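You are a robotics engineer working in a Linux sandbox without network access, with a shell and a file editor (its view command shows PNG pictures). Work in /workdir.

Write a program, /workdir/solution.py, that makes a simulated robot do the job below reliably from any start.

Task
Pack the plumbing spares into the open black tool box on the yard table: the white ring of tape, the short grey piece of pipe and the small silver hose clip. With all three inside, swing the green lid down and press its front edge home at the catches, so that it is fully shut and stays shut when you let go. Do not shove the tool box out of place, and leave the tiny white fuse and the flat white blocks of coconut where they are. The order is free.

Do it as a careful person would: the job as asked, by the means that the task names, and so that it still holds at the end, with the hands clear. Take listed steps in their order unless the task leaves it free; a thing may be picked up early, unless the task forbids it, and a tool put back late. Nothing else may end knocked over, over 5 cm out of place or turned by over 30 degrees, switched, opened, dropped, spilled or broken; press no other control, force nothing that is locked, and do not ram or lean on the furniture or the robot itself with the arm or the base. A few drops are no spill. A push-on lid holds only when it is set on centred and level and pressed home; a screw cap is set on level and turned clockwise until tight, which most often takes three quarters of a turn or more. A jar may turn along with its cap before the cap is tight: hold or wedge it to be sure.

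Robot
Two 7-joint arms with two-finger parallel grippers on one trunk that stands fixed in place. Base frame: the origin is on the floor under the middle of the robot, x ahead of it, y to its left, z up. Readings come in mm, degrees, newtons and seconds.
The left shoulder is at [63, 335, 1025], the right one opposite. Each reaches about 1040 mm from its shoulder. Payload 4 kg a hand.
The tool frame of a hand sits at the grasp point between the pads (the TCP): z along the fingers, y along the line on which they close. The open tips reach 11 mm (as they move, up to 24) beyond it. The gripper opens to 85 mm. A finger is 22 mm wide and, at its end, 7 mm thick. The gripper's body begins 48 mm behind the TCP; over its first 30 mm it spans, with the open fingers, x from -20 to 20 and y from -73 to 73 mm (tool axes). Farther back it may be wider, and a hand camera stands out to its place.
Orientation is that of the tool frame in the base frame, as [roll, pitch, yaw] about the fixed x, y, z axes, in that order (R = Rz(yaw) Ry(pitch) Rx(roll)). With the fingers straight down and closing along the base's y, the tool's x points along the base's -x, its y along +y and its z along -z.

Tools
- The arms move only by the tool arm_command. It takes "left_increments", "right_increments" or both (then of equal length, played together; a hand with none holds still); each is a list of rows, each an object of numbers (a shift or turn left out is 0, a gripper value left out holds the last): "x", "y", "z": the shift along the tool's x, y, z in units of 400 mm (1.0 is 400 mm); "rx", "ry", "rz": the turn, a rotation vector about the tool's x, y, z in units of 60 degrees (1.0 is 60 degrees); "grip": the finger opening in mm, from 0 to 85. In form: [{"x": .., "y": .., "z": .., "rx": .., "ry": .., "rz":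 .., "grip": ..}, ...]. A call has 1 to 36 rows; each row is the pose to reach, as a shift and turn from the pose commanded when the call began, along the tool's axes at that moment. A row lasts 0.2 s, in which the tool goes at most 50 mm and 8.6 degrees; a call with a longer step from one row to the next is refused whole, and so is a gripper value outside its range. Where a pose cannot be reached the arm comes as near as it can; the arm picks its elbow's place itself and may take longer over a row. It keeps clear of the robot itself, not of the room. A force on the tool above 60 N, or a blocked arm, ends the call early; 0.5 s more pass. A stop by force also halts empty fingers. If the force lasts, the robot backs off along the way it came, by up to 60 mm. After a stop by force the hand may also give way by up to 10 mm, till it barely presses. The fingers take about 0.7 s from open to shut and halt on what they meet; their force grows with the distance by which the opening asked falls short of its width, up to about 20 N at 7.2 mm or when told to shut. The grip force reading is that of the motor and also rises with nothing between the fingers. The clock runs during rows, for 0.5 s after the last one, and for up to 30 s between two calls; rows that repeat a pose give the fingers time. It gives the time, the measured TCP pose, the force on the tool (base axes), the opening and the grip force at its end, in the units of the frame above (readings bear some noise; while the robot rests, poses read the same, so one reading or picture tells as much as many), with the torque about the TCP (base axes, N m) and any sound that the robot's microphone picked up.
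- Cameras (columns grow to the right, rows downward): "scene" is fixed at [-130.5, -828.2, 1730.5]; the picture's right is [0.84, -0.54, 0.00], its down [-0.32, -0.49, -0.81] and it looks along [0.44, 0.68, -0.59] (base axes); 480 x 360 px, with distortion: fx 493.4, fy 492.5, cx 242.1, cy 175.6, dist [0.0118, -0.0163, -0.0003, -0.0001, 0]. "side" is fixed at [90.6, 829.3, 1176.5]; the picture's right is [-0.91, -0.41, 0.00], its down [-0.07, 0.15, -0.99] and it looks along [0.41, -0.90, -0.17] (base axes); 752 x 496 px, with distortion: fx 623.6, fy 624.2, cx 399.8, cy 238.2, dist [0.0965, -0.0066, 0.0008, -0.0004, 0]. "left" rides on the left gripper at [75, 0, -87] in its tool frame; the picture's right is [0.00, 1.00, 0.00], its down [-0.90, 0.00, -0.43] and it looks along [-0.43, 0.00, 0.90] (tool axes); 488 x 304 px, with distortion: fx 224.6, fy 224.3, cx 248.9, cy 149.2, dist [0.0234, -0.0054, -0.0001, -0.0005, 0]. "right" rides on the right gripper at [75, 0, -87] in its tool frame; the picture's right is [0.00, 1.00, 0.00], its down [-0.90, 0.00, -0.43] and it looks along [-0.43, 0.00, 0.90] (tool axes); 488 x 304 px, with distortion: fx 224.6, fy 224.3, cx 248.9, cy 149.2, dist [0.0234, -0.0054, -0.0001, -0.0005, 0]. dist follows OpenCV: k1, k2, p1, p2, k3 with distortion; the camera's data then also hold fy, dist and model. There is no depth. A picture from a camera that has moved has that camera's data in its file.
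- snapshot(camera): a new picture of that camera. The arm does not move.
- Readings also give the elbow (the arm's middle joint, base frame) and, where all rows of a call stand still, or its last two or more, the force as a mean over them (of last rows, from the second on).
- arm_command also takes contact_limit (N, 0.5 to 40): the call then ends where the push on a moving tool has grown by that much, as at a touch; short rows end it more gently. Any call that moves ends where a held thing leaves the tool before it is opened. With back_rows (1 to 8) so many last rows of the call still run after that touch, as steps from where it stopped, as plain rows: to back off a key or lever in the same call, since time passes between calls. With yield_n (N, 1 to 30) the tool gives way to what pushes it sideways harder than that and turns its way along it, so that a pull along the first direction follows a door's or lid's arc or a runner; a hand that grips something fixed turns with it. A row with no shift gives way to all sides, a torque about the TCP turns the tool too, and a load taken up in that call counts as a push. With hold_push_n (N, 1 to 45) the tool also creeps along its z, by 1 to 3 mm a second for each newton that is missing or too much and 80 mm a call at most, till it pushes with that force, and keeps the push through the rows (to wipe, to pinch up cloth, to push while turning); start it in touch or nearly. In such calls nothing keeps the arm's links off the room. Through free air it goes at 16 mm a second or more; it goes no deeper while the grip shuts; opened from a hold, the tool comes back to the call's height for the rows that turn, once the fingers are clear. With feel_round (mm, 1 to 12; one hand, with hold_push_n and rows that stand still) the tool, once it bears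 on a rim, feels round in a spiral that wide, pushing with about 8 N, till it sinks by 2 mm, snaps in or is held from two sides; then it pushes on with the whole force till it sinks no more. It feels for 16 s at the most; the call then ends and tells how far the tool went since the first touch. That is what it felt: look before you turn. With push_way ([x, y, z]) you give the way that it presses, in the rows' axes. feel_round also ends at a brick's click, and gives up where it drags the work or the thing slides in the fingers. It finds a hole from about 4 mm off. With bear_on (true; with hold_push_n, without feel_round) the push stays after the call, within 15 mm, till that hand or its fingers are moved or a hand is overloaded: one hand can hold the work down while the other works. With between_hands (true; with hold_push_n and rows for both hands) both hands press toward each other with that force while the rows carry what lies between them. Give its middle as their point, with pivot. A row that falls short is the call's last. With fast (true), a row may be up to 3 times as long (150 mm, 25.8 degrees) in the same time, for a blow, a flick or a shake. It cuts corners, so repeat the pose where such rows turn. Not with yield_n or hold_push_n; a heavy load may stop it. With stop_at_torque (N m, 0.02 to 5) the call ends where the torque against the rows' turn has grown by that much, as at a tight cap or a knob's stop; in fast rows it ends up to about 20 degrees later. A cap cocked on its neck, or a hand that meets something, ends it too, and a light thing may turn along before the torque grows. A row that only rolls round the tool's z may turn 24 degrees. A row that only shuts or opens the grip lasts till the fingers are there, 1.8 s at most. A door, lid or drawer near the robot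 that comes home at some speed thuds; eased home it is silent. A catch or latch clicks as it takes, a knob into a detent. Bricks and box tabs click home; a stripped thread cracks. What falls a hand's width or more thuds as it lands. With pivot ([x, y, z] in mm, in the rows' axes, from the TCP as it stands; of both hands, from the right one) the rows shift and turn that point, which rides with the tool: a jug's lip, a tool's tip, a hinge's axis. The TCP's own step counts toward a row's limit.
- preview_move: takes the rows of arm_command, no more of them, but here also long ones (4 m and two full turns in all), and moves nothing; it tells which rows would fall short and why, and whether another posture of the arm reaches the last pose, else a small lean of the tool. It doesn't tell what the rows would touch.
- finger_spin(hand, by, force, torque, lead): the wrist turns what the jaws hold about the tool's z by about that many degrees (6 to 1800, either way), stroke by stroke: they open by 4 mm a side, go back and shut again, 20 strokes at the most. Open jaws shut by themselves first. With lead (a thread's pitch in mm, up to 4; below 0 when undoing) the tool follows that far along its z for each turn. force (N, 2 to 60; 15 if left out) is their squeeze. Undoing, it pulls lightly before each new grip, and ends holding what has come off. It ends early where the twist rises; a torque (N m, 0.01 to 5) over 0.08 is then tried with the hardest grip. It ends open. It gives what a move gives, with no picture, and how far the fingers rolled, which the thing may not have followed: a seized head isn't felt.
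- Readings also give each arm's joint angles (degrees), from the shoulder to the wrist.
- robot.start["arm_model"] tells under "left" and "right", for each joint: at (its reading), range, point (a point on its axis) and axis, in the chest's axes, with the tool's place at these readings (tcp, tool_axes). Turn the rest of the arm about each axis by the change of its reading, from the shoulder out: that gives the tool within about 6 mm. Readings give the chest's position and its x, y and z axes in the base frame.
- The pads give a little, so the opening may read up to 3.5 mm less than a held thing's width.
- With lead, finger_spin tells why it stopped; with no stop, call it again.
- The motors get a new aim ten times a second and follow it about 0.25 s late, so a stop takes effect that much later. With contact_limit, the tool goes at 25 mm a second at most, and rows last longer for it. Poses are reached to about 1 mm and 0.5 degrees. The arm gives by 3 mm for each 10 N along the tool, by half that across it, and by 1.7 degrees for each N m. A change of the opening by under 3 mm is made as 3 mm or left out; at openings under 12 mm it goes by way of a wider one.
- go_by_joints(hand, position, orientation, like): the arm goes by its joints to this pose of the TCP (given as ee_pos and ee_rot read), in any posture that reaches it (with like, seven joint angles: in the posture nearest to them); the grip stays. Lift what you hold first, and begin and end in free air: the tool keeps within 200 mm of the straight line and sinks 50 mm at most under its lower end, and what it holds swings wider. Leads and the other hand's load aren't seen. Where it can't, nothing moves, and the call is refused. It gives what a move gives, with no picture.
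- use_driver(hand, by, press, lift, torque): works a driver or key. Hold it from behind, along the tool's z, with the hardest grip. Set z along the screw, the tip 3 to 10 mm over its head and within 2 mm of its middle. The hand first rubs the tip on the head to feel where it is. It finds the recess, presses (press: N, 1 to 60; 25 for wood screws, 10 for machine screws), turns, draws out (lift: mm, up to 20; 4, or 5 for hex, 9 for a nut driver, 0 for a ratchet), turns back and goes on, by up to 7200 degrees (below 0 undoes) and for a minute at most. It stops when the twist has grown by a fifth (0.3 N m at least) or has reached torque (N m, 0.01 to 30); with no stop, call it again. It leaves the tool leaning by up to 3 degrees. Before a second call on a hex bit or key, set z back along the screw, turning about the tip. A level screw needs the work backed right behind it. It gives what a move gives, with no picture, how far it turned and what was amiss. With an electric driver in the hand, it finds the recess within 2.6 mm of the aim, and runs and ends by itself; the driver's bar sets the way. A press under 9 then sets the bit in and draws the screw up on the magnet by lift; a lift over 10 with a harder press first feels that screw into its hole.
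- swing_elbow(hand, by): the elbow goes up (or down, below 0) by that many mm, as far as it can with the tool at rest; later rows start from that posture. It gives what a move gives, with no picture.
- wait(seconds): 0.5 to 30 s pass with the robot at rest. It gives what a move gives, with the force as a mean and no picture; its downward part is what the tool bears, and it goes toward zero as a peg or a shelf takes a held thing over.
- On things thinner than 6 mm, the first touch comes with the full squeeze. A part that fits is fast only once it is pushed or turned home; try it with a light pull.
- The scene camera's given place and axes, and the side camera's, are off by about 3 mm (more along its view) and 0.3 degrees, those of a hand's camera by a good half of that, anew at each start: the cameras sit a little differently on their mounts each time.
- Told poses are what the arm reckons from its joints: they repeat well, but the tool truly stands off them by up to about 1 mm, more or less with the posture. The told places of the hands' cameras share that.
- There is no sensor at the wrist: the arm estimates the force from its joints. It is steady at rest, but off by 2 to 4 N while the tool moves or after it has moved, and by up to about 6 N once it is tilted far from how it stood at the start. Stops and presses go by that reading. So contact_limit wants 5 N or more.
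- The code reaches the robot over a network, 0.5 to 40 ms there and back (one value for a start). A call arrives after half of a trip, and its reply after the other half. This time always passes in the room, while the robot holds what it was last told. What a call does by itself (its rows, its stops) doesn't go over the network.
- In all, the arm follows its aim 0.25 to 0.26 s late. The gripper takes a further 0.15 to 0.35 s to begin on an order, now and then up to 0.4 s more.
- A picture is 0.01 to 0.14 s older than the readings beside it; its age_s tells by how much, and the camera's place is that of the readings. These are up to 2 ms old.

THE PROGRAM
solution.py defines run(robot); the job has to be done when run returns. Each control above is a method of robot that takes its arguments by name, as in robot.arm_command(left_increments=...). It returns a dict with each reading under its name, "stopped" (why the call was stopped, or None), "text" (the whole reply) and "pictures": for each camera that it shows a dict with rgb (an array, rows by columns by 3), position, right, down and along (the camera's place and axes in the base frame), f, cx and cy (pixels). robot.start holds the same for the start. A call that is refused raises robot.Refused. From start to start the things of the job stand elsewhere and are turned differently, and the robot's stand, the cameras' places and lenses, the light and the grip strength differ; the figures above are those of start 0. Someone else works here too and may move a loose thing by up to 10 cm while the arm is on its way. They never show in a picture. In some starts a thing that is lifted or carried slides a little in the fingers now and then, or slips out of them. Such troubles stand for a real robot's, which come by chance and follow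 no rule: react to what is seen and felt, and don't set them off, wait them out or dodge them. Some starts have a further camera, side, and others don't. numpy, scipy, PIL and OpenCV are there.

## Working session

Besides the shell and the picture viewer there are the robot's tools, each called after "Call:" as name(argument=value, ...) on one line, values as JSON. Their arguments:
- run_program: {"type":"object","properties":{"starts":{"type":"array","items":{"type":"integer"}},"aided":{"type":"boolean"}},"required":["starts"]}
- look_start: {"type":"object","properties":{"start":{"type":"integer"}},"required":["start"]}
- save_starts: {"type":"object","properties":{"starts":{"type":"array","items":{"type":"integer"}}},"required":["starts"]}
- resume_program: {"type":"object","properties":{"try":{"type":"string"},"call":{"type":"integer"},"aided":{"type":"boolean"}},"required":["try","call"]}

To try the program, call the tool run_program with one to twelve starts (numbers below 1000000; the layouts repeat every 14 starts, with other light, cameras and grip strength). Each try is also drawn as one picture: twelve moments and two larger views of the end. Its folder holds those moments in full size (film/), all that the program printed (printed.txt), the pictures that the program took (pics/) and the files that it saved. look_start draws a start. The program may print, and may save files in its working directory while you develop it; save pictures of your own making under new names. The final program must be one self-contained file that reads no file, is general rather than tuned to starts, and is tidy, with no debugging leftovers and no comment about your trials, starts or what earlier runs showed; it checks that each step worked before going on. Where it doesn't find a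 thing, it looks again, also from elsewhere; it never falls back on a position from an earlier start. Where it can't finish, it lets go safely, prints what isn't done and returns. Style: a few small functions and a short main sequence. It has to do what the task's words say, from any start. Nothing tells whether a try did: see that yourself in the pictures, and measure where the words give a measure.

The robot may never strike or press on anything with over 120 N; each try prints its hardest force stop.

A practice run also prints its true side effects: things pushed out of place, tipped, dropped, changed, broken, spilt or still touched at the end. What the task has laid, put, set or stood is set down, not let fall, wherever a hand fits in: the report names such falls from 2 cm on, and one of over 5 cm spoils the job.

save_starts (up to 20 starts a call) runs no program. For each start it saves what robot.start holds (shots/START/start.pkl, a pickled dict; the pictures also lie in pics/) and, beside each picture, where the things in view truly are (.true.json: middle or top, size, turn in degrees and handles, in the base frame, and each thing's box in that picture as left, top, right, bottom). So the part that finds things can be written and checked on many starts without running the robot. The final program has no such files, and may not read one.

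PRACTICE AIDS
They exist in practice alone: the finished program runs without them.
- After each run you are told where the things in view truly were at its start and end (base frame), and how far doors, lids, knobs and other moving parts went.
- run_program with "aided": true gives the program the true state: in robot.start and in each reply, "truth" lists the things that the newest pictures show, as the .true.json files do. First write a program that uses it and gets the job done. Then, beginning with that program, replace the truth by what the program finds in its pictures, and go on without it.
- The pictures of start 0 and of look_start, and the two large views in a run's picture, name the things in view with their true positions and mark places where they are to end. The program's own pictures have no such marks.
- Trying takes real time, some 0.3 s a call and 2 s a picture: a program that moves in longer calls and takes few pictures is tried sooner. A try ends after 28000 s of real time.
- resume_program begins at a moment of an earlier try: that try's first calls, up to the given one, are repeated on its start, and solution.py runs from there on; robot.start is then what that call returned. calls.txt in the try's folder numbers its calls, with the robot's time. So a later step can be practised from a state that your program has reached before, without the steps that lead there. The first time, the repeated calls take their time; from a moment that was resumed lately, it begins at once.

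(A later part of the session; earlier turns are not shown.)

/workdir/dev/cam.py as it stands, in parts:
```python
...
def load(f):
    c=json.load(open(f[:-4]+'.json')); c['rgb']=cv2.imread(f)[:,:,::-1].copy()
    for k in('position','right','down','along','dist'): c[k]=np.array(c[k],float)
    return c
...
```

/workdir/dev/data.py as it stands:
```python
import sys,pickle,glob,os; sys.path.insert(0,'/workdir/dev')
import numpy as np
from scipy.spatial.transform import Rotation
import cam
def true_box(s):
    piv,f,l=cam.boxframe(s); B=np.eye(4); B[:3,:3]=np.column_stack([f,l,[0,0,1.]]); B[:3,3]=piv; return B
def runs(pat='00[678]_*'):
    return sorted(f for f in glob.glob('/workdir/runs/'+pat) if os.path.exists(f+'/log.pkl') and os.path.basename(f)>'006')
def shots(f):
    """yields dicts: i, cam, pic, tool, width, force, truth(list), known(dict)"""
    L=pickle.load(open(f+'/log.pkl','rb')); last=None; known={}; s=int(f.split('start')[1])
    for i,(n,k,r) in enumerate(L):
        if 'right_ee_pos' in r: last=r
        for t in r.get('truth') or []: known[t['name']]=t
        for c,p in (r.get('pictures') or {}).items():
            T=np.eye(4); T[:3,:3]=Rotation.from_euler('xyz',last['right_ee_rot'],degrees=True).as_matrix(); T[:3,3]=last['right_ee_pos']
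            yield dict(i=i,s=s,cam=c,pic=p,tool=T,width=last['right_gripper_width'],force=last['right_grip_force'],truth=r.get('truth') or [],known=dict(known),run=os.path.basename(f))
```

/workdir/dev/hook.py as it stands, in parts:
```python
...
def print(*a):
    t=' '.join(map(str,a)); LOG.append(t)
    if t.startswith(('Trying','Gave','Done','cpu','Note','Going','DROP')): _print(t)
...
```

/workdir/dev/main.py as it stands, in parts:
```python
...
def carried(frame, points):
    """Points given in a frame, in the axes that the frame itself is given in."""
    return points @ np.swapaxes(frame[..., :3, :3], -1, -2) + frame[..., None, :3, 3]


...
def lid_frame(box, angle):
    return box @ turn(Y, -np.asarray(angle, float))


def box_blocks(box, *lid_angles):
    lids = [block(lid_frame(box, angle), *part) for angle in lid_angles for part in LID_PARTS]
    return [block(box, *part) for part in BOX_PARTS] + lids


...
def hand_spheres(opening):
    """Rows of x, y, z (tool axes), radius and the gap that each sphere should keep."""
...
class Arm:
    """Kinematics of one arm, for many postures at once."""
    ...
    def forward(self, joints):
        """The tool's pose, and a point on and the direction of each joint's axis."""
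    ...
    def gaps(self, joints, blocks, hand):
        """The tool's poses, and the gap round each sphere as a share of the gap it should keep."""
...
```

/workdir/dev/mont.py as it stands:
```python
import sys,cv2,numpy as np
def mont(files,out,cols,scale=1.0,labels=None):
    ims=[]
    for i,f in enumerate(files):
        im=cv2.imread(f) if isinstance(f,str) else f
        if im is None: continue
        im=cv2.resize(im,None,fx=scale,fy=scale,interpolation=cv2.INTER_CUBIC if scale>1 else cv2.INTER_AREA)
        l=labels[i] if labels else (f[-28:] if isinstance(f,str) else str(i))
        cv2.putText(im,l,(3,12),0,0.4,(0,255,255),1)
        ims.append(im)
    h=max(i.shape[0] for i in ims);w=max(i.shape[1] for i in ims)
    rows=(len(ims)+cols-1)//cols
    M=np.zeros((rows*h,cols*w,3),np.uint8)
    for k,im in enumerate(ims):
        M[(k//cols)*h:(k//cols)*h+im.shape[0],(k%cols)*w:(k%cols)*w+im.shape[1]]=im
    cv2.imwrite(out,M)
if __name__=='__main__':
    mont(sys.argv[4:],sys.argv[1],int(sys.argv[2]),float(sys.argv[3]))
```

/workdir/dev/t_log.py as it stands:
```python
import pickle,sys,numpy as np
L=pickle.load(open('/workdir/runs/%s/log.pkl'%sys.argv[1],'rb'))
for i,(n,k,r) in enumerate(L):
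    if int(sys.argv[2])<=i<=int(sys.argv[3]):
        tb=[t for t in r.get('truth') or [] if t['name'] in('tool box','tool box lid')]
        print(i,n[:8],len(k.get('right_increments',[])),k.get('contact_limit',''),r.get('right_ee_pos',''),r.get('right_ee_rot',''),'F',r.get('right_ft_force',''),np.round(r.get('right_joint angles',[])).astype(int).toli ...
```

```bash
cd /workdir/dev && export OMP_NUM_THREADS=1; python t_fork.py '021_start6*'; for s in 60 64; do echo == $s; tail -32 ../runs/021_start$s/dev.txt | cut -c1-220; done; python t_log.py 021_start60 135 150 | cut -c1-250
```

```text
021_start60      hold 182 fwd [ 0.23  0.96 -0.15] bite [35. 40.] [29. 24.] z [61. 61.] [-15. -14.] gap 5.1 #3 dF [ 1.  0. -0.] moved [ 2. -8.]
021_start64      hold 181 fwd [ 0.23  0.96 -0.16] bite [34. 39.] [27. 22.] z [61. 61.] [-14. -14.] gap 5.4 #13 dF [-2. -0.  3.] moved [ 0. -4.]
== 60
[11] refit [ 0.3 -0.3 -0.1 -0.2]
[11]   see t 0.84 (352,27) e2 | p 0.84 (448,95) e1 | h 0.67 (460,3) e1
[16]   see t 0.90 (350,28) e1 | p 0.83 (448,96) e0 | h 0.70 (460,4) e1
[22]   see t 0.93 (351,28) e0 | h 0.42 (385,-195) e213
[24]   low t -0.57 (356,35) e88
Trying again: the tape is no longer under the fingers.
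[32]   see t 0.94 (351,125) e2 | p 0.83 (448,96) e0 | h 0.72 (460,4) e1
[38]   see t 0.93 (351,123) e1
[40]   low t 0.70 (351,124) e1
[44] picked w 44.8 z 720.2 tilt 0
[59]   see t 0.95 (713,39) e1
[65]   see p 0.85 (447,96) e1 | h 0.75 (460,3) e1
[71]   see p 0.88 (449,97) e2 | h 0.69 (460,5) e1
[73]   low p 0.77 (449,96) e1
[77] picked w 27.5 z 720.2 tilt 14
[92]   see t 0.95 (713,38) e0 | p 0.77 (761,81) e1
[97]   see h 0.69 (461,4) e1
[103]   see h 0.73 (460,4) e0
[105]   low h 0.70 (462,5) e2
[109] picked w 21.5 z 720.2 tilt 8
[126]   see t 0.94 (713,38) e0 | p 0.73 (762,82) e1 | h 0.86 (689,106) e1
[126] refit [ 0.3 -1.3  0.2 -0.3]
   REFUSED go_by_joints it found no way there; nothing moved {'position': [614.0, -189.0, 990.0], 'orientation': [-41.0, 70.0, 65.0], 'like': [-27.0, 87.0, -48.0, 47.0, -44.0, 103.0, -51.0]}
[135] refit [ 0.4 -2.1  0.2 -0.2]
  [138] 310s arm_c [822.8, -90.3, 890.4] F [0.4, 3.8, -2.2] w 76.5  {'heard': 'click'}
    plan cost 5.7 3s n1
  lid match 105 0.45 -0.0 [ -4.7 -34.6   0.2  -2.6]
  lid match 2 1.49 -0.0 [-3.7  0.6  0.2 -0.1]
[155] pressed 14 True click
[162] pressed 14 True click
Done: all three spares are in the box, and its lid is latched.
cpu 94 s, robot 360 s
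== 64
[148] refit [ 0.9 -0.2 -0.2 -0.1]
  [149] 360s arm_c [650.9, -206.3, 1012.2] F [-2.2, -4.8, 3.3] w 76.5  {'hardest press of base, trunk or arm so far': '45 N', 'stops so far': 1}
  [150] 368s arm_c [881.8, -180.8, 894.7] F [-1.1, -2.6, 5.3] w 76.2  {'hardest press of base, trunk or arm so far': '45 N', 'stops so far': 1}
  [151] 371s arm_c [890.7, -238.1, 890.0] F [-1.4, 0.1, 0.0] w 76.5  {'heard': 'click', 'hardest press of base, trunk or arm so far': '45 N', 'stops so far': 1}
    plan cost 6.1 3s n1
  [152] 377s go_by [836.8, -217.4, 917.4] F [-1.4, -2.7, 0.7] w 76.5  {'hardest press of base, trunk or arm so far': '45 N', 'stops so far': 1}
  [153] 380s go_by [822.1, -203.2, 927.7] F [-2.6, -2.3, 1.8] w 76.5  {'hardest press of base, trunk or arm so far': '45 N', 'stops so far': 1}
  [154] 382s go_by [803.5, -163.1, 971.4] F [-1.8, -2.7, 0.6] w 76.5  {'hardest press of base, trunk or arm so far': '45 N', 'stops so far': 1}
  [155] 384s go_by [733.0, -84.8, 1050.6] F [-0.9, -1.4, 0.9] w 76.5  {'hardest press of base, trunk or arm so far': '45 N', 'stops so far': 1}
  [156] 386s arm_c [733.5, -85.2, 1050.3] F [-0.5, -1.4, 1.7] w 85.3  {'hardest press of base, trunk or arm so far': '45 N', 'stops so far': 1}
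  lid match 105 0.47 -0.0 [ 1.5 40.7 -0.2 -3.5]
  lid match 2 1.51 -0.0 [-2.1 -0.1 -0.2  0.1]
  [158] 388s arm_c [733.5, -85.2, 1050.4] F [-0.3, -1.7, 1.7] w 0.0  {'hardest press of base, trunk or arm so far': '45 N', 'stops so far': 1}
  [159] 390s go_by [774.7, -88.8, 1034.9] F [-2.4, -2.0, 1.2] w 0.0  {'hardest press of base, trunk or arm so far': '45 N', 'stops so far': 1}
  [160] 391s go_by [813.8, -93.7, 1021.4] F [-0.3, -1.3, 0.9] w 0.0  {'hardest press of base, trunk or arm so far': '45 N', 'stops so far': 1}
  [161] 392s go_by [852.0, -99.9, 1010.5] F [-0.6, 0.0, 1.7] w 0.0  {'hardest press of base, trunk or arm so far': '45 N', 'stops so far': 1}
  [162] 393s go_by [886.5, -104.6, 999.3] F [-0.7, -0.6, 1.2] w 0.0  {'hardest press of base, trunk or arm so far': '45 N', 'stops so far': 1}
  [163] 394s arm_c [886.5, -103.6, 950.5] F [-1.7, 0.0, 0.2] w 0.0  {'hardest press of base, trunk or arm so far': '45 N', 'stops so far': 1}
  [164] 398s arm_c [886.4, -103.7, 925.5] F [-2.5, -0.9, 1.9] w 0.0  {'hardest press of base, trunk or arm so far': '45 N', 'stops so far': 1}
  [165] 400s arm_c [886.4, -104.2, 998.8] F [-1.2, -1.9, -0.1] w 0.0  {'hardest press of base, trunk or arm so far': '45 N', 'stops so far': 1}
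[165] pressed 14 True click
  [166] 402s go_by [881.4, -47.0, 998.4] F [-0.9, -2.3, -0.3] w 0.0  {'hardest press of base, trunk or arm so far': '45 N', 'stops so far': 1}
  [167] 403s go_by [875.6, 5.3, 997.3] F [-1.6, -1.0, 1.7] w 0.0  {'hardest press of base, trunk or arm so far': '45 N', 'stops so far': 1}
  [168] 404s go_by [863.8, 58.9, 996.0] F [-2.1, -1.0, -0.1] w 0.0  {'hardest press of base, trunk or arm so far': '45 N', 'stops so far': 1}
  [169] 405s go_by [849.7, 113.6, 1000.2] F [-2.5, -0.4, 0.4] w 0.0  {'hardest press of base, trunk or arm so far': '45 N', 'stops so far': 1}
  [170] 407s arm_c [849.0, 115.4, 948.5] F [-3.1, -2.0, 2.3] w 0.0  {'hardest press of base, trunk or arm so far': '45 N', 'stops so far': 1}
  [171] 411s arm_c [849.0, 114.6, 924.2] F [-1.1, -1.9, 4.6] w 0.0  {'hardest press of base, trunk or arm so far': '45 N', 'stops so far': 1}
  [172] 413s arm_c [848.5, 116.4, 1000.0] F [-1.3, -2.2, -0.3] w 0.0  {'hardest press of base, trunk or arm so far': '45 N', 'stops so far': 1}
[172] pressed 14 True click
  [173] 415s arm_c [808.7, 115.5, 1058.1] F [-1.7, -3.6, 1.1] w 0.0  {'hardest press of base, trunk or arm so far': '45 N', 'stops so far': 1}
Done: all three spares are in the box, and its lid is latched.
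cpu 122 s, robot 415 s
135 snapshot 0    F  [] None [([679.0, 131.0, 781.0], 113.0)]
136 arm_comm 13 8 [587.1, -105.9, 1013.1] [-41.0, 69.9, 65.2] F [0.0, 3.1, -2.2] [-23, 80, -42, 62, -52, 94, -42] None [([679.0, 131.0, 781.0], 113.0)]
137 arm_comm 33  [800.5, -34.0, 894.0] [99.4, 2.5, 169.0] F [-0.1, 3.2, 1.1] [-7, 80, -23, 43, -66, 66, -149] None [([678.0, 130.0, 781.0], 113.0)]
138 arm_comm 16  [822.8, -90.3, 890.4] [99.6, 2.5, 169.0] F [0.4, 3.8, -2.2] [-9, 85, -21, 30, -64, 74, -156] None [([681.0, 123.0, 781.0], 112.0)]
139 go_by_jo 0  [729.5, -13.8, 1095.9] [70.0, -26.5, -179.9] F [-0.3, 3.9, -2.5] [-19, 77, -55, 64, -67, 62, -167] None [([681.0, 123.0, 781.0], 112.0)]
140 go_by_jo 0  [797.3, 30.7, 1125.6] [82.6, -24.7, 156.3] F [0.1, 3.9, -2.0] [-17, 71, -64, 68, -75, 30, -157] None [([681.0, 123.0, 781.0], 112.0)]
141 go_by_jo 0  [812.2, 46.4, 1134.0] [98.4, -19.1, 137.4] F [0.2, 2.6, -2.0] [-15, 66, -76, 72, -77, -4, -150] None [([681.0, 123.0, 781.0], 112.0)]
142 go_by_jo 0  [769.9, 34.0, 1129.0] [115.3, -8.2, 125.6] F [0.5, 2.8, -1.1] [-13, 59, -84, 76, -84, -34, -141] None [([681.0, 123.0, 781.0], 112.0)]
143 go_by_jo 0  [709.0, 50.5, 1108.7] [143.2, 17.8, 142.5] F [1.9, 1.7, 0.2] [3, 58, -90, 59, -95, -73, -97] None [([681.0, 123.0, 781.0], 112.0)]
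144 go_by_jo 0  [691.0, 45.1, 1063.8] [161.1, 13.9, 157.8] F [-0.1, 1.3, 0.0] [13, 60, -82, 38, -108, -87, -72] None [([681.0, 123.0, 781.0], 112.0)]
145 go_by_jo 0  [638.3, 61.2, 1053.6] [168.3, 3.6, 176.4] F [-0.5, -0.3, -0.6] [24, 62, -76, 17, -118, -102, -46] None [([681.0, 123.0, 781.0], 112.0)]
146 arm_comm 1  [638.2, 61.2, 1053.8] [168.3, 3.6, 176.4] F [-0.6, -0.2, -0.7] [24, 62, -76, 17, -118, -102, -46] None [([681.0, 123.0, 781.0], 112.0)]
147 snapshot 0    F  [] None [([681.0, 123.0, 781.0], 112.0)]
148 arm_comm 1  [638.2, 61.2, 1053.8] [168.3, 3.6, 176.4] F [-0.5, -0.1, -0.7] [24, 62, -76, 17, -118, -102, -46] None [([681.0, 123.0, 781.0], 112.0)]
149 go_by_jo 0  [680.8, 57.5, 1037.4] [166.3, 7.4, 173.0] F [-0.2, 0.5, -0.3] [22, 64, -75, 17, -116, -96, -47] None [([681.0, 123.0, 781.0], 112.0)]
150 go_by_jo 0  [718.8, 56.1, 1024.5] [164.7, 11.6, 170.0] F [-1.6, 0.6, 0.3] [22, 65, -74, 16, -114, -90, -47] None [([681.0, 123.0, 781.0], 112.0)]
```

View /workdir/runs/021_start60/film.png

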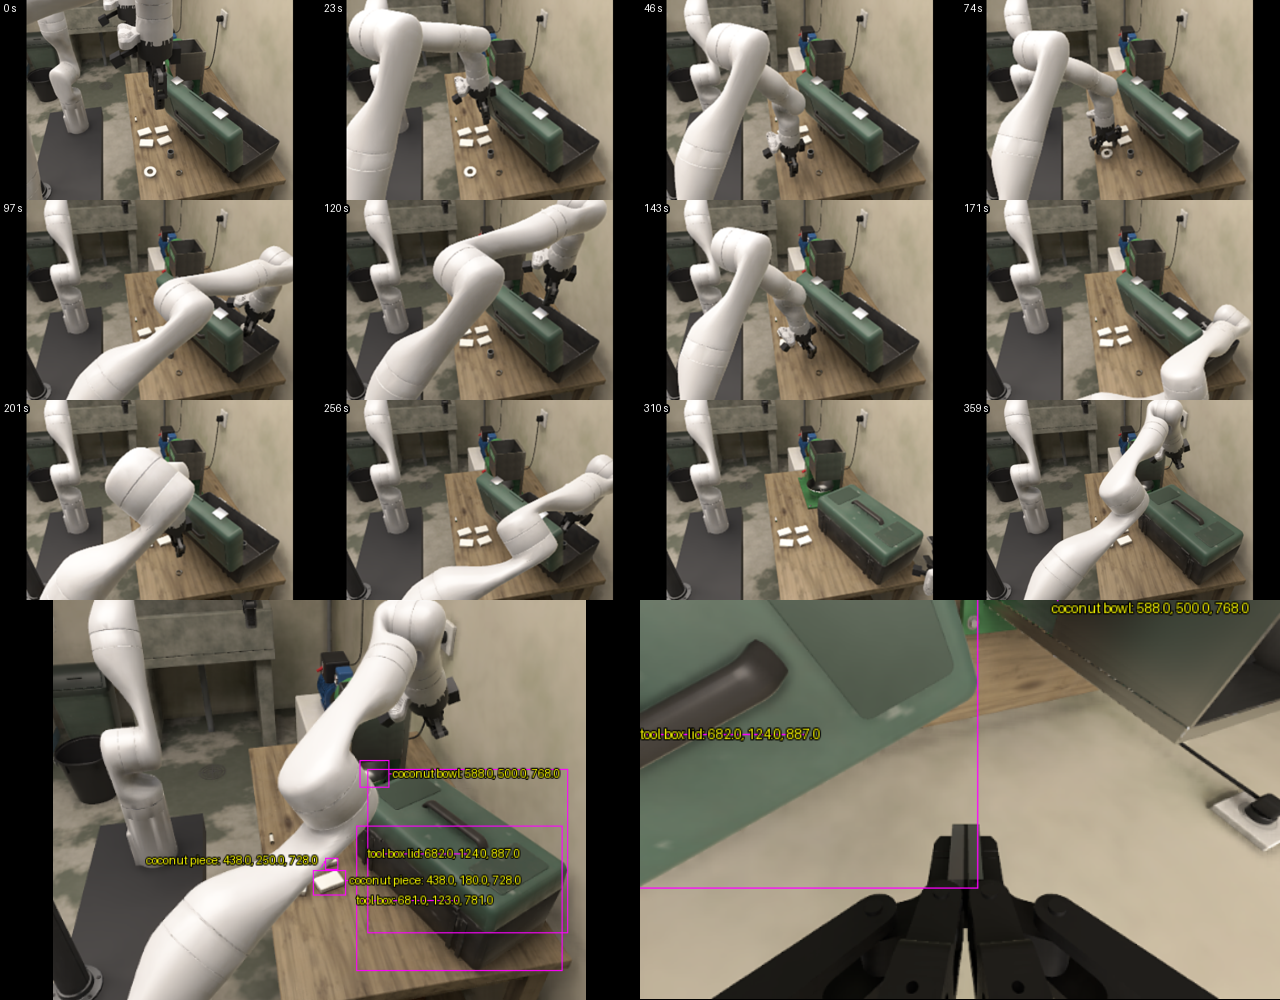

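```bash
cd /workdir/dev && export OMP_NUM_THREADS=1; grep -v "^  \[.*hardest" ../runs/021_start64/dev.txt | cut -c1-260 | head -50;  grep hardest ../runs/021_start64/dev.txt | head -3 | cut -c1-400; grep -l hardest ../runs/*/dev.txt
```

```text
search_box 1.97 [-6.5 -1.9  6.3  0.2]
[6] refit [-0.8 -1.1  0.7  0.2]
[11] refit [-0.9 -1.3  1.   0.2]
[11]   see p 0.83 (594,-132) e2
[16]   see p 0.83 (594,-132) e2 | h 0.42 (499,-251) e121
[21]   see p 0.81 (594,-132) e2
[26]   see t 0.95 (408,-63) e2 | h 0.69 (412,-166) e1
[32]   see t 0.93 (408,-62) e1 | h 0.70 (411,-167) e1
[34]   low t -0.58 (414,-58) e84
Trying again: the tape is no longer under the fingers.
[42]   see t 0.94 (447,-137) e2 | h 0.71 (411,-170) e3
[48]   see t 0.94 (448,-136) e1 | h 0.90 (413,-169) e1
[50]   low t 0.84 (447,-136) e1
[54] picked w 47.6 z 719.8 tilt 1
[69]   see t 0.92 (811,-57) e3
[74]   see p 0.83 (595,-131) e2
[80]   see p 0.85 (597,-130) e3
[82]   low p 0.82 (597,-129) e3
[86] picked w 26.9 z 719.8 tilt 14
    plan cost 7.6 9s n8
Trying again: there is no clear way there.
    plan cost 6.3 9s n8
[110]   see t 0.91 (812,-56) e4 | p 0.80 (831,-140) e1
[115]   see h 0.88 (413,-168) e1
[121]   see h 0.81 (411,-169) e2
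[123]   low h 0.84 (412,-169) e1
[127] picked w 21.8 z 719.8 tilt 4
    plan cost 8.7 10s n8
[142]   see t 0.94 (811,-57) e3 | p 0.76 (830,-140) e1 | h 0.63 (858,-7) e3
[142] refit [ 1.2 -0.8 -0.2 -0.1]
   REFUSED go_by_joints it found no way there; nothing moved {'position': [658.0, -292.0, 990.0], 'orientation': [40.0, -70.0, -128.0], 'like': [-35.0, 86.0, -42.0, 44.0, 129.0, -103.0, -51.0]}
[148] refit [ 0.9 -0.2 -0.2 -0.1]
    plan cost 6.1 3s n1
  lid match 105 0.47 -0.0 [ 1.5 40.7 -0.2 -3.5]
  lid match 2 1.51 -0.0 [-2.1 -0.1 -0.2  0.1]
[165] pressed 14 True click
[172] pressed 14 True click
Done: all three spares are in the box, and its lid is latched.
cpu 122 s, robot 415 s
  [97] 226s arm_c [827.4, -130.7, 762.5] F [-1.3, -1.2, 1.1] w 25.5  {'stopped': 'stopped in row 20 (right hand): the arm was blocked (forearm on something outside); the commanded pose is now the measured one', 'hardest press of base, trunk or arm so far': '45 N', 'sto
  [98] 226s arm_c [826.7, -131.0, 762.4] F [-1.5, -0.5, 1.8] w 25.5  {'hardest press of base, trunk or arm so far': '45 N', 'stops so far': 1}
  [99] 228s arm_c [826.7, -131.1, 762.5] F [-1.4, -0.4, 1.7] w 46.2  {'hardest press of base, trunk or arm so far': '45 N', 'stops so far': 1}
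../runs/021_start64/dev.txt
```

View /workdir/runs/021_start64/film.png

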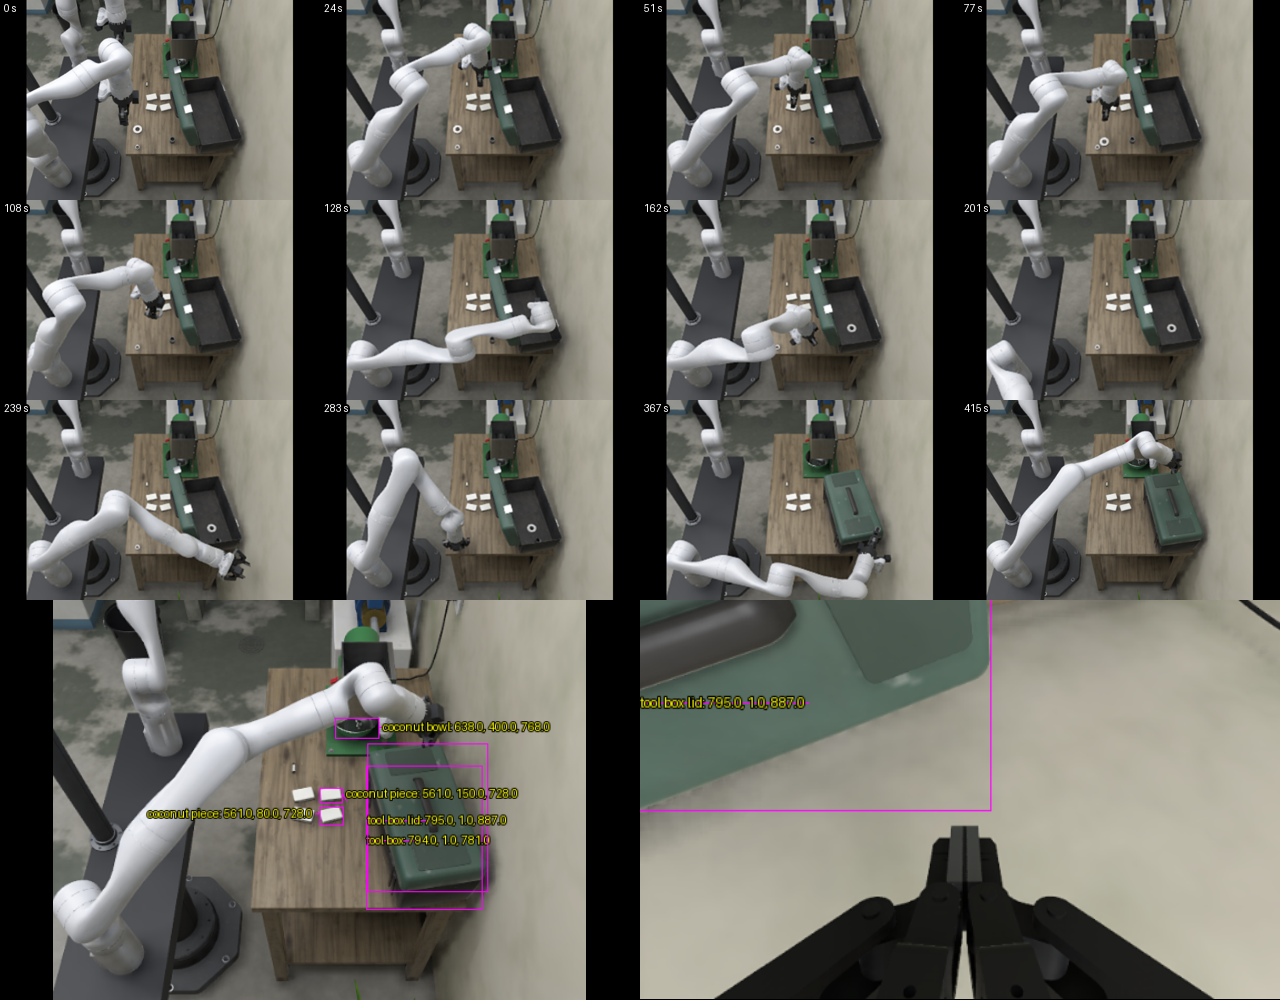

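```bash
cd /workdir/dev && export OMP_NUM_THREADS=1; python t_log.py 021_start64 54 70 | cut -c1-200; python t_log.py 021_start64 85 142 | cut -c1-170; python - <<'E'
import pickle
L=pickle.load(open('/workdir/runs/021_start64/log.pkl','rb'))
for i in (95,96,97): print(L[i][2]['right_elbow'], L[i][2]['text'][:300] if i==97 else '')
E
```

```text
54 arm_comm 7  [449.1, -135.9, 837.5] [-179.9, -0.7, -178.7] F [-0.4, 1.0, 0.1] [8, 36, -26, 104, 21, 46, 136] None [([794.0, 5.0, 781.0], 100.0)]
55 go_by_jo 0  [515.0, -99.0, 975.2] [173.6, 9.4, 154.1] F [0.5, -0.3, 1.8] [4, 28, -38, 90, 27, 59, 105] None [([794.0, 5.0, 781.0], 100.0)]
56 go_by_jo 0  [554.3, -67.5, 1093.3] [161.4, 2.8, 129.8] F [0.3, 1.5, -0.1] [-2, 28, -50, 74, 25, 69, 84] None [([794.0, 5.0, 781.0], 100.0)]
57 go_by_jo 0  [701.7, -56.5, 1108.4] [156.3, -13.6, 102.5] F [-2.5, -0.8, 1.4] [-2, 47, -62, 48, 41, 75, 60] None [([794.0, 5.0, 781.0], 100.0)]
58 go_by_jo 0  [800.7, -104.9, 927.7] [-169.4, -33.5, 57.7] F [-0.7, -2.4, 2.6] [-4, 74, -65, 23, 30, 78, 46] None [([794.0, 5.0, 781.0], 100.0)]
59 arm_comm 12  [807.4, -73.5, 778.7] [-169.4, -33.5, 57.8] F [0.3, -2.2, 2.1] [-3, 84, -61, 28, 30, 64, 49] None [([794.0, 5.0, 781.0], 100.0)]
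60 arm_comm 20 6 [809.3, -68.1, 753.6] [-169.5, -33.2, 57.5] F [0.2, -0.1, 1.1] [-2, 86, -60, 27, 30, 62, 50] stopped in row 14 (right hand): the force on the tool change [([794.0, 5.0, 781.0], 100.0)
61 arm_comm 1  [809.3, -68.3, 755.0] [-169.6, -33.3, 57.5] F [0.4, 0.5, 0.5] [-2, 86, -60, 27, 30, 62, 50] None [([794.0, 5.0, 781.0], 100.0)]
62 arm_comm 1  [809.3, -68.3, 755.0] [-169.6, -33.3, 57.5] F [0.4, 0.4, 0.5] [-2, 86, -60, 27, 30, 62, 50] None [([794.0, 5.0, 781.0], 100.0)]
63 arm_comm 13  [800.3, -105.0, 929.0] [-169.8, -33.4, 58.0] F [-0.7, -1.6, 0.2] [-4, 73, -60, 24, 26, 77, 47] None [([794.0, 5.0, 781.0], 100.0)]
64 go_by_jo 0  [795.5, -115.0, 916.9] [172.1, -27.9, 92.0] F [-1.5, -0.9, 0.9] [-2, 73, -59, 22, 31, 80, 74] None [([794.0, 5.0, 781.0], 100.0)]
65 go_by_jo 0  [798.4, -115.6, 915.5] [161.1, -16.7, 121.1] F [-0.2, -0.6, 0.6] [0, 73, -58, 20, 35, 81, 101] None [([794.0, 5.0, 781.0], 100.0)]
66 go_by_jo 0  [807.6, -116.4, 915.4] [159.4, -0.1, 148.9] F [-1.9, 0.0, 2.2] [4, 72, -56, 18, 40, 82, 130] None [([794.0, 5.0, 781.0], 100.0)]
67 go_by_jo 0  [792.3, -113.3, 916.3] [166.4, 7.7, 176.4] F [-0.6, 0.0, 0.4] [7, 72, -55, 15, 42, 87, 158] None [([794.0, 5.0, 781.0], 100.0)]
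68 arm_comm 1  [792.3, -113.3, 916.3] [166.4, 7.7, 176.4] F [-0.8, -0.2, 0.4] [7, 72, -55, 15, 42, 87, 158] None [([794.0, 5.0, 781.0], 100.0)]
69 snapshot 0    F  [] None [([794.0, 5.0, 781.0], 100.0)]
70 go_by_jo 0  [803.7, -195.2, 1025.6] [155.2, 6.7, 158.8] F [-0.2, -0.7, 1.4] [-5, 64, -58, 20, 35, 86, 146] None [([794.0, 5.0, 781.0], 100.0)]
85 arm_comm 1  [595.4, -130.1, 746.7] [-179.9, 13.6, -147.3] F [0.7, 1.2, 2.8] [-7, 59, -45, 94, 63, 39, 146] None [([794.0, 5.0, 781.0], 100.0)]
86 arm_comm 7  [552.7, -158.0, 842.1] [179.9, 13.4, -147.7] F [-1.1, 0.4, -0.7] [-16, 48, -54, 101, 54, 44, 150] None [([794.0, 5.0, 781.0], 100.0)]
87 wait 0  [552.7, -157.9, 841.6] [179.8, 13.4, -147.6] F [-0.9, 0.2, -0.2] [-16, 48, -54, 101, 54, 45, 150] None [([794.0, 5.0, 781.0], 100.0)]
88 go_by_jo 0  [415.8, -574.8, 570.8] [-179.5, -7.6, 108.9] F [0.5, 0.5, 3.1] [-52, 71, -22, 97, 42, 26, 112] None [([794.0, 5.0, 781.0], 100.0)]
89 go_by_jo 0  [-61.2, -624.3, 391.4] [-160.8, 10.0, 18.2] F [0.0, -0.8, 1.7] [-88, 95, 10, 93, 29, 9, 75] None [([794.0, 5.0, 781.0], 100.0)]
90 go_by_jo 0  [133.3, -709.9, 377.6] [-176.0, 10.7, -16.8] F [-3.0, 0.6, 1.4] [-70, 94, 5, 83, 7, 12, 46] None [([794.0, 5.0, 781.0], 100.0)]
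91 go_by_jo 0  [375.2, -698.1, 389.7] [-174.7, 1.9, -50.7] F [-3.0, -1.1, 1.2] [-54, 93, -1, 73, -14, 16, 17] None [([794.0, 5.0, 781.0], 100.0)]
92 go_by_jo 0  [615.4, -583.0, 441.2] [-160.7, 7.8, -83.2] F [-6.8, -7.7, 5.6] [-38, 92, -8, 64, -35, 19, -13] None [([794.0, 5.0, 781.0], 100.0)]
93 go_by_jo 0  [420.2, -732.4, 485.2] [157.8, -6.6, -83.2] F [0.4, 2.2, -1.1] [-24, 91, 29, 59, -16, 47, -44] None [([794.0, 5.0, 781.0], 100.0)]
94 go_by_jo 0  [725.4, -482.4, 663.3] [177.7, -4.7, -88.3] F [0.9, -1.4, 1.7] [-6, 78, 17, 41, -13, 64, -73] None [([794.0, 5.0, 781.0], 100.0)]
95 go_by_jo 0  [794.0, -145.2, 927.7] [-168.8, 7.4, -90.4] F [0.0, -1.1, 0.4] [13, 63, 5, 25, -10, 80, -102] None [([794.0, 5.0, 781.0], 100.0)]
96 arm_comm 11  [813.3, -134.4, 779.6] [-168.7, 7.4, -90.4] F [-1.6, -0.4, 2.5] [14, 73, 5, 29, -11, 65, -101] None [([794.0, 5.0, 781.0], 100.0)]
97 arm_comm 20 6 [827.4, -130.7, 762.5] [-166.1, 8.0, -90.6] F [-1.3, -1.2, 1.1] [14, 74, 6, 30, -11, 61, -101] stopped in row 20 (right hand): the arm was blocked (forea
98 arm_comm 1  [826.7, -131.0, 762.4] [-166.2, 8.0, -90.7] F [-1.5, -0.5, 1.8] [14, 74, 6, 30, -11, 61, -101] None [([794.0, 5.0, 782.0], 100.0)]
99 arm_comm 1  [826.7, -131.1, 762.5] [-166.2, 8.0, -90.7] F [-1.4, -0.4, 1.7] [14, 74, 6, 30, -11, 61, -101] None [([794.0, 5.0, 782.0], 100.0)]
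100 arm_comm 13  [795.1, -143.9, 929.1] [-168.7, 7.4, -90.4] F [0.2, -1.3, 0.7] [13, 63, 6, 24, -10, 81, -102] None [([794.0, 5.0, 781.0], 100.0)]
101 go_by_jo 0  [856.6, -245.5, 893.4] [-155.1, -5.1, -84.5] F [-1.1, 1.4, 1.4] [9, 60, 4, 42, 3, 54, -93] None [([794.0, 5.0, 781.0], 100.0)]
102 go_by_jo 0  [882.1, -286.6, 878.7] [-145.0, -18.3, -71.0] F [-0.7, -1.1, 1.1] [4, 56, -3, 60, 20, 26, -85] None [([794.0, 5.0, 781.0], 100.0)]
103 go_by_jo 0  [879.8, -355.9, 921.0] [-139.3, -41.2, -59.5] F [-0.1, -1.9, 0.5] [9, 50, 16, 79, 32, -4, -82] None [([794.0, 5.0, 781.0], 100.0)]
104 go_by_jo 0  [782.5, -360.3, 921.7] [-146.3, -42.7, -36.6] F [0.4, -2.9, 3.0] [14, 44, 34, 98, 65, -33, -99] None [([794.0, 5.0, 781.0], 100.0)]
105 go_by_jo 0  [819.8, -274.6, 903.2] [-163.8, -54.6, 6.6] F [0.2, -2.0, 1.6] [7, 50, 24, 88, 70, -41, -72] None [([794.0, 5.0, 781.0], 100.0)]
106 go_by_jo 0  [832.6, -199.2, 890.8] [163.2, -60.6, 61.6] F [-0.9, -2.7, 0.3] [5, 57, 20, 79, 74, -53, -47] None [([794.0, 5.0, 781.0], 100.0)]
107 go_by_jo 0  [805.3, -106.9, 904.1] [140.3, -21.4, 135.6] F [-2.0, -1.2, 2.9] [11, 63, 26, 47, 109, -71, -28] None [([794.0, 5.0, 781.0], 100.0)]
108 go_by_jo 0  [803.8, -154.9, 917.7] [172.8, 9.9, 177.5] F [-1.2, -0.3, 0.2] [15, 68, 33, 15, 144, -88, -9] None [([794.0, 5.0, 781.0], 100.0)]
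109 arm_comm 1  [803.6, -154.5, 918.0] [172.8, 9.9, 177.5] F [-1.2, -0.3, -0.4] [15, 68, 33, 15, 144, -88, -9] None [([794.0, 5.0, 781.0], 100.0)]
110 snapshot 0    F  [] None [([794.0, 5.0, 781.0], 100.0)]
111 go_by_jo 0  [772.7, -180.9, 1054.3] [171.3, 21.1, -170.8] F [-0.5, 0.8, -0.5] [18, 48, 33, 40, 143, -78, 14] None [([794.0, 5.0, 781.0], 100.0)]
112 go_by_jo 0  [599.6, -215.0, 1043.0] [161.8, 11.3, -179.5] F [1.0, 0.2, 1.4] [18, 26, 26, 80, 148, -70, 16] None [([794.0, 5.0, 781.0], 100.0)]
113 go_by_jo 0  [523.5, -196.5, 983.3] [169.6, 4.4, 176.0] F [-2.1, -0.2, 0.3] [34, 24, 34, 93, 154, -64, 5] None [([794.0, 5.0, 781.0], 100.0)]
114 go_by_jo 0  [459.2, -167.3, 911.6] [-179.5, -10.1, 179.4] F [0.4, -1.1, 2.0] [41, 34, 33, 92, 160, -70, -3] None [([794.0, 5.0, 781.0], 100.0)]
115 snapshot 0    F  [] None [([794.0, 5.0, 781.0], 100.0)]
116 arm_comm 1  [459.4, -167.5, 911.7] [-179.6, -10.1, 179.4] F [0.4, -1.0, 1.7] [41, 34, 33, 92, 160, -70, -2] None [([794.0, 5.0, 781.0], 100.0)]
117 go_by_jo 0  [445.5, -169.4, 885.4] [-177.9, -9.2, 157.2] F [-0.5, 2.1, 3.7] [44, 34, 38, 99, 154, -65, -19] None [([794.0, 5.0, 781.0], 100.0)]
118 go_by_jo 0  [435.3, -168.5, 867.2] [-177.7, -6.9, 137.0] F [-1.1, 2.5, 3.3] [48, 34, 42, 105, 149, -59, -34] None [([794.0, 5.0, 781.0], 100.0)]
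119 go_by_jo 0  [423.3, -170.1, 852.2] [-178.1, -5.6, 116.3] F [0.5, -0.1, 2.6] [51, 34, 45, 111, 144, -53, -49] None [([794.0, 5.0, 781.0], 100.0)]
120 go_by_jo 0  [414.3, -177.7, 840.5] [-179.9, -3.9, 96.0] F [0.9, -0.8, 0.2] [56, 34, 50, 117, 138, -48, -64] None [([794.0, 5.0, 781.0], 100.0)]
121 snapshot 0    F  [] None [([794.0, 5.0, 781.0], 100.0)]
122 arm_comm 10 10 [411.5, -171.8, 771.0] [-179.9, -3.8, 96.1] F [-0.7, 0.3, 2.8] [50, 42, 41, 120, 127, -38, -55] None [([794.0, 5.0, 781.0], 100.0)]
123 snapshot 0    F  [] None [([794.0, 5.0, 781.0], 100.0)]
124 arm_comm 27 6 [411.9, -168.4, 742.8] [180.0, -4.3, 95.7] F [-0.9, 0.0, 2.9] [47, 45, 37, 120, 121, -35, -50] stopped in row 19 (right hand): the force on the tool cha
125 arm_comm 1  [412.0, -169.6, 745.7] [179.5, -3.8, 96.2] F [-1.0, -0.6, 0.4] [48, 44, 38, 121, 122, -34, -50] None [([794.0, 5.0, 781.0], 100.0)]
126 arm_comm 1  [411.7, -169.5, 745.5] [179.9, -3.8, 96.1] F [-1.5, -1.5, 1.2] [48, 45, 38, 120, 122, -35, -51] None [([794.0, 5.0, 781.0], 100.0)]
127 arm_comm 7  [412.0, -179.0, 841.0] [179.9, -3.9, 96.1] F [0.0, -0.3, -0.5] [56, 34, 50, 118, 138, -47, -63] None [([794.0, 5.0, 781.0], 100.0)]
128 go_by_jo 0  [516.3, -62.4, 1082.8] [166.9, -0.4, 96.1] F [-1.5, 0.5, -1.0] [58, 23, 39, 76, 169, -73, -105] None [([794.0, 5.0, 781.0], 100.0)]
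129 go_by_jo 0  [682.5, -47.6, 1138.7] [158.0, -21.9, 97.0] F [-2.9, 1.0, -0.9] [17, 34, 0, 51, 163, -70, -102] None [([794.0, 5.0, 781.0], 100.0)]
130 go_by_jo 0  [742.0, -64.6, 1074.5] [165.4, -21.0, 92.3] F [-1.0, -2.8, -0.8] [14, 49, 0, 31, 164, -81, -105] None [([794.0, 5.0, 781.0], 100.0)]
131 go_by_jo 0  [811.1, -123.7, 926.4] [-168.3, -47.7, 54.3] F [-1.3, -1.6, 4.9] [-11, 65, -32, 44, 160, -57, -111] None [([794.0, 5.0, 781.0], 100.0)]
132 arm_comm 12  [843.8, -39.2, 776.7] [-168.3, -47.6, 53.9] F [-0.4, -4.4, 2.3] [1, 82, -21, 31, 149, -52, -106] None [([794.0, 5.0, 781.0], 100.0)]
133 arm_comm 21 6 [848.4, -25.0, 750.5] [-168.4, -47.8, 54.4] F [-1.2, -2.2, 2.5] [3, 86, -19, 25, 148, -53, -106] stopped in row 16 (right hand): the force on the tool c
134 arm_comm 1  [847.3, -25.0, 750.5] [-168.3, -47.8, 54.4] F [0.4, -2.4, 1.9] [3, 86, -20, 26, 148, -53, -106] None [([794.0, 5.0, 781.0], 100.0)]
135 arm_comm 1  [848.0, -24.9, 751.4] [-168.3, -47.8, 54.4] F [-1.2, -0.6, 0.9] [3, 86, -19, 25, 148, -54, -106] None [([794.0, 5.0, 781.0], 100.0)]
136 arm_comm 14  [811.2, -124.1, 925.9] [-168.4, -47.8, 54.0] F [1.0, -2.3, -0.2] [-8, 63, -20, 46, 147, -58, -106] None [([794.0, 5.0, 781.0], 100.0)]
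137 go_by_jo 0  [812.4, -116.8, 922.1] [165.0, -38.8, 93.0] F [0.4, -2.5, 0.0] [0, 63, -8, 38, 146, -66, -84] None [([794.0, 5.0, 781.0], 100.0)]
138 go_by_jo 0  [818.2, -105.5, 913.5] [152.5, -20.6, 122.2] F [-0.1, -0.7, 0.7] [5, 64, -2, 32, 151, -68, -61] None [([794.0, 5.0, 781.0], 100.0)]
139 go_by_jo 0  [815.8, -84.4, 916.8] [154.4, -1.2, 146.7] F [-0.4, -1.6, 0.9] [11, 66, 2, 24, 159, -74, -41] None [([794.0, 5.0, 781.0], 100.0)]
140 go_by_jo 0  [811.3, -69.6, 916.5] [166.0, 12.9, 174.4] F [0.2, -0.3, 0.6] [17, 68, 10, 17, 162, -79, -18] None [([794.0, 5.0, 781.0], 100.0)]
141 arm_comm 1  [811.3, -69.6, 916.7] [166.0, 12.9, 174.4] F [0.1, -0.6, 0.6] [17, 68, 10, 17, 162, -79, -18] None [([794.0, 5.0, 781.0], 100.0)]
142 snapshot 0    F  [] None [([794.0, 5.0, 781.0], 100.0)]
[426.0, -250.0, 1216.0] 
[451.9, -238.9, 1147.2] 
[454.8, -236.8, 1137.2] time: 225.7
left_ee_pos: [330.0, 480.3, 1230.2]
left_ee_rot: [-180.0, 0.2, 180.0]
left_ft_force: [-2.1, -3.3, 1.8]
left_moment: [0.61, -0.11, -0.11]
left_gripper_width: 85.3
left_grip_force: 0.0
left_joint angles: [86.8, -30.2, 64.3, 72.9, 30.8, 117.4, 169.5]
left_elbow: [58.0, 537.0, 1391.1]
right_
```

```bash
cd /workdir/dev && cat > t_gap.py <<'E'
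from t_sp import *
import pickle
L=pickle.load(open('/workdir/runs/%s/log.pkl'%sys.argv[1],'rb')); s=int(sys.argv[1].split('start')[1])
arm=Arm(L[0][2],'right'); box=true_box(s%14); H=hand_spheres(46); want=np.r_[H[:,4],[22]*12]
np.set_printoptions(precision=0)
for i in map(int,sys.argv[2:]):
    r=L[i][2]; q=np.array(r['right_joint angles'],float)
    tool,g=arm.gaps(q[None],box_blocks(box,105),H); g=g[0]*want
    print(i,tool[0,:3,3],r['right_ee_pos'],'hand %.0f #%d'%(g[:-12].min(),g[:-12].argmin()),'links',g[-12:])
    _,P,A=arm.forward(q); print('  in lid frame',carried(np.linalg.inv(lid_frame(box,105)),P[[3,5]]).ravel(), 'axis5',100*A[5]@lid_frame(box,105)[:3,:3],'axis3',100*A[3]@lid_frame(box,105)[:3,:3])
E
OMP_NUM_THREADS=1 python t_gap.py 021_start64 60 95 96 97 98 133; python - <<'E'
import pickle
L=pickle.load(open('/workdir/runs/021_start64/log.pkl','rb'))
print(L[0][2]['arm_model']['right'])
E
```

```text
60 [810. -69. 754.] [809.3, -68.1, 753.6] hand 3 #0 links [357. 279. 203. 135. 144.  83.  49.  27.  19.  13.  40.  51.]
  in lid frame [ 274. -302.  203.  149. -237.  -78.] axis5 [52. 85. -5.] axis3 [ 83.  49. -28.]
95 [ 794. -145.  928.] [794.0, -145.2, 927.7] hand 48 #12 links [373. 309. 253. 214. 217. 179. 161. 151. 142. 134. 142. 148.]
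  in lid frame [ 437. -188.  194.  369. -176. -113.] axis5 [  9. 100.  -0.] axis3 [ -8. 100.   4.]
96 [ 814. -135.  780.] [813.3, -134.4, 779.6] hand 5 #9 links [359. 283. 210. 150. 151.  97.  64.  42.  22.  14.  40.  52.]
  in lid frame [ 364. -182.  185.  220. -169.  -94.] axis5 [  9. 100.  -2.] axis3 [ -8. 100.   6.]
97 [ 827. -131.  763.] [827.4, -130.7, 762.5] hand 7 #32 links [357. 280. 206. 142. 143.  87.  52.  27.   6.   2.  35.  47.]
  in lid frame [ 353. -181.  185.  200. -167.  -89.] axis5 [  9. 100.  -3.] axis3 [-8. 99.  7.]
98 [ 827. -131.  763.] [826.7, -131.0, 762.4] hand 7 #32 links [357. 280. 206. 142. 143.  87.  52.  27.   6.   2.  35.  47.]
  in lid frame [ 353. -181.  185.  200. -167.  -89.] axis5 [  9. 100.  -3.] axis3 [-8. 99.  7.]
133 [848. -24. 751.] [848.4, -25.0, 750.5] hand 3 #0 links [352. 270. 188. 105. 122.  56.  24.   7.   5.   4.  34.  36.]
  in lid frame [ 273. -258.  195.   97. -241.  -65.] axis5 [-66. -61.  43.] axis3 [ 30.  94. -17.]
{'at': [133.52, -19.68, 91.75, 79.33, 19.89, 99.4, 141.78], 'range': [[-175.0, 175.0], [-126.0, 126.0], [-175.0, 175.0], [2.0, 145.0], [-175.0, 175.0], [-117.0, 117.0], [-175.0, 175.0]], 'point': [[60.0, -330.0, -128.4], [63.9, -326.3, 0.0], [117.3, -373.3, 198.1], [162.1, -420.2, 398.3], [319.6, -288.4, 434.7], [401.6, -223.6, 452.1], [401.5, -223.2, 284.6]], 'axis': [[0.0, 0.0, 1.0], [-0.7251, -0.6886, 0.0], [-0.2319, 0.2443, -0.9416], [-0.6259, 0.7035, 0.3367], [-0.7747, -0.6106, -0.1642], [-0.6192, 0.7853, 0.0011], [0.0, -0.0014, 1.0]], 'slides': [False, False, False, False, False, False, False], 'tcp': [401.5, -223.0, 142.6], 'tool_axes': [[-1.0, -0.0006, 0.0], [-0.0006, 1.0, 0.0014], [0.0, 0.0014, -1.0]]}
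```

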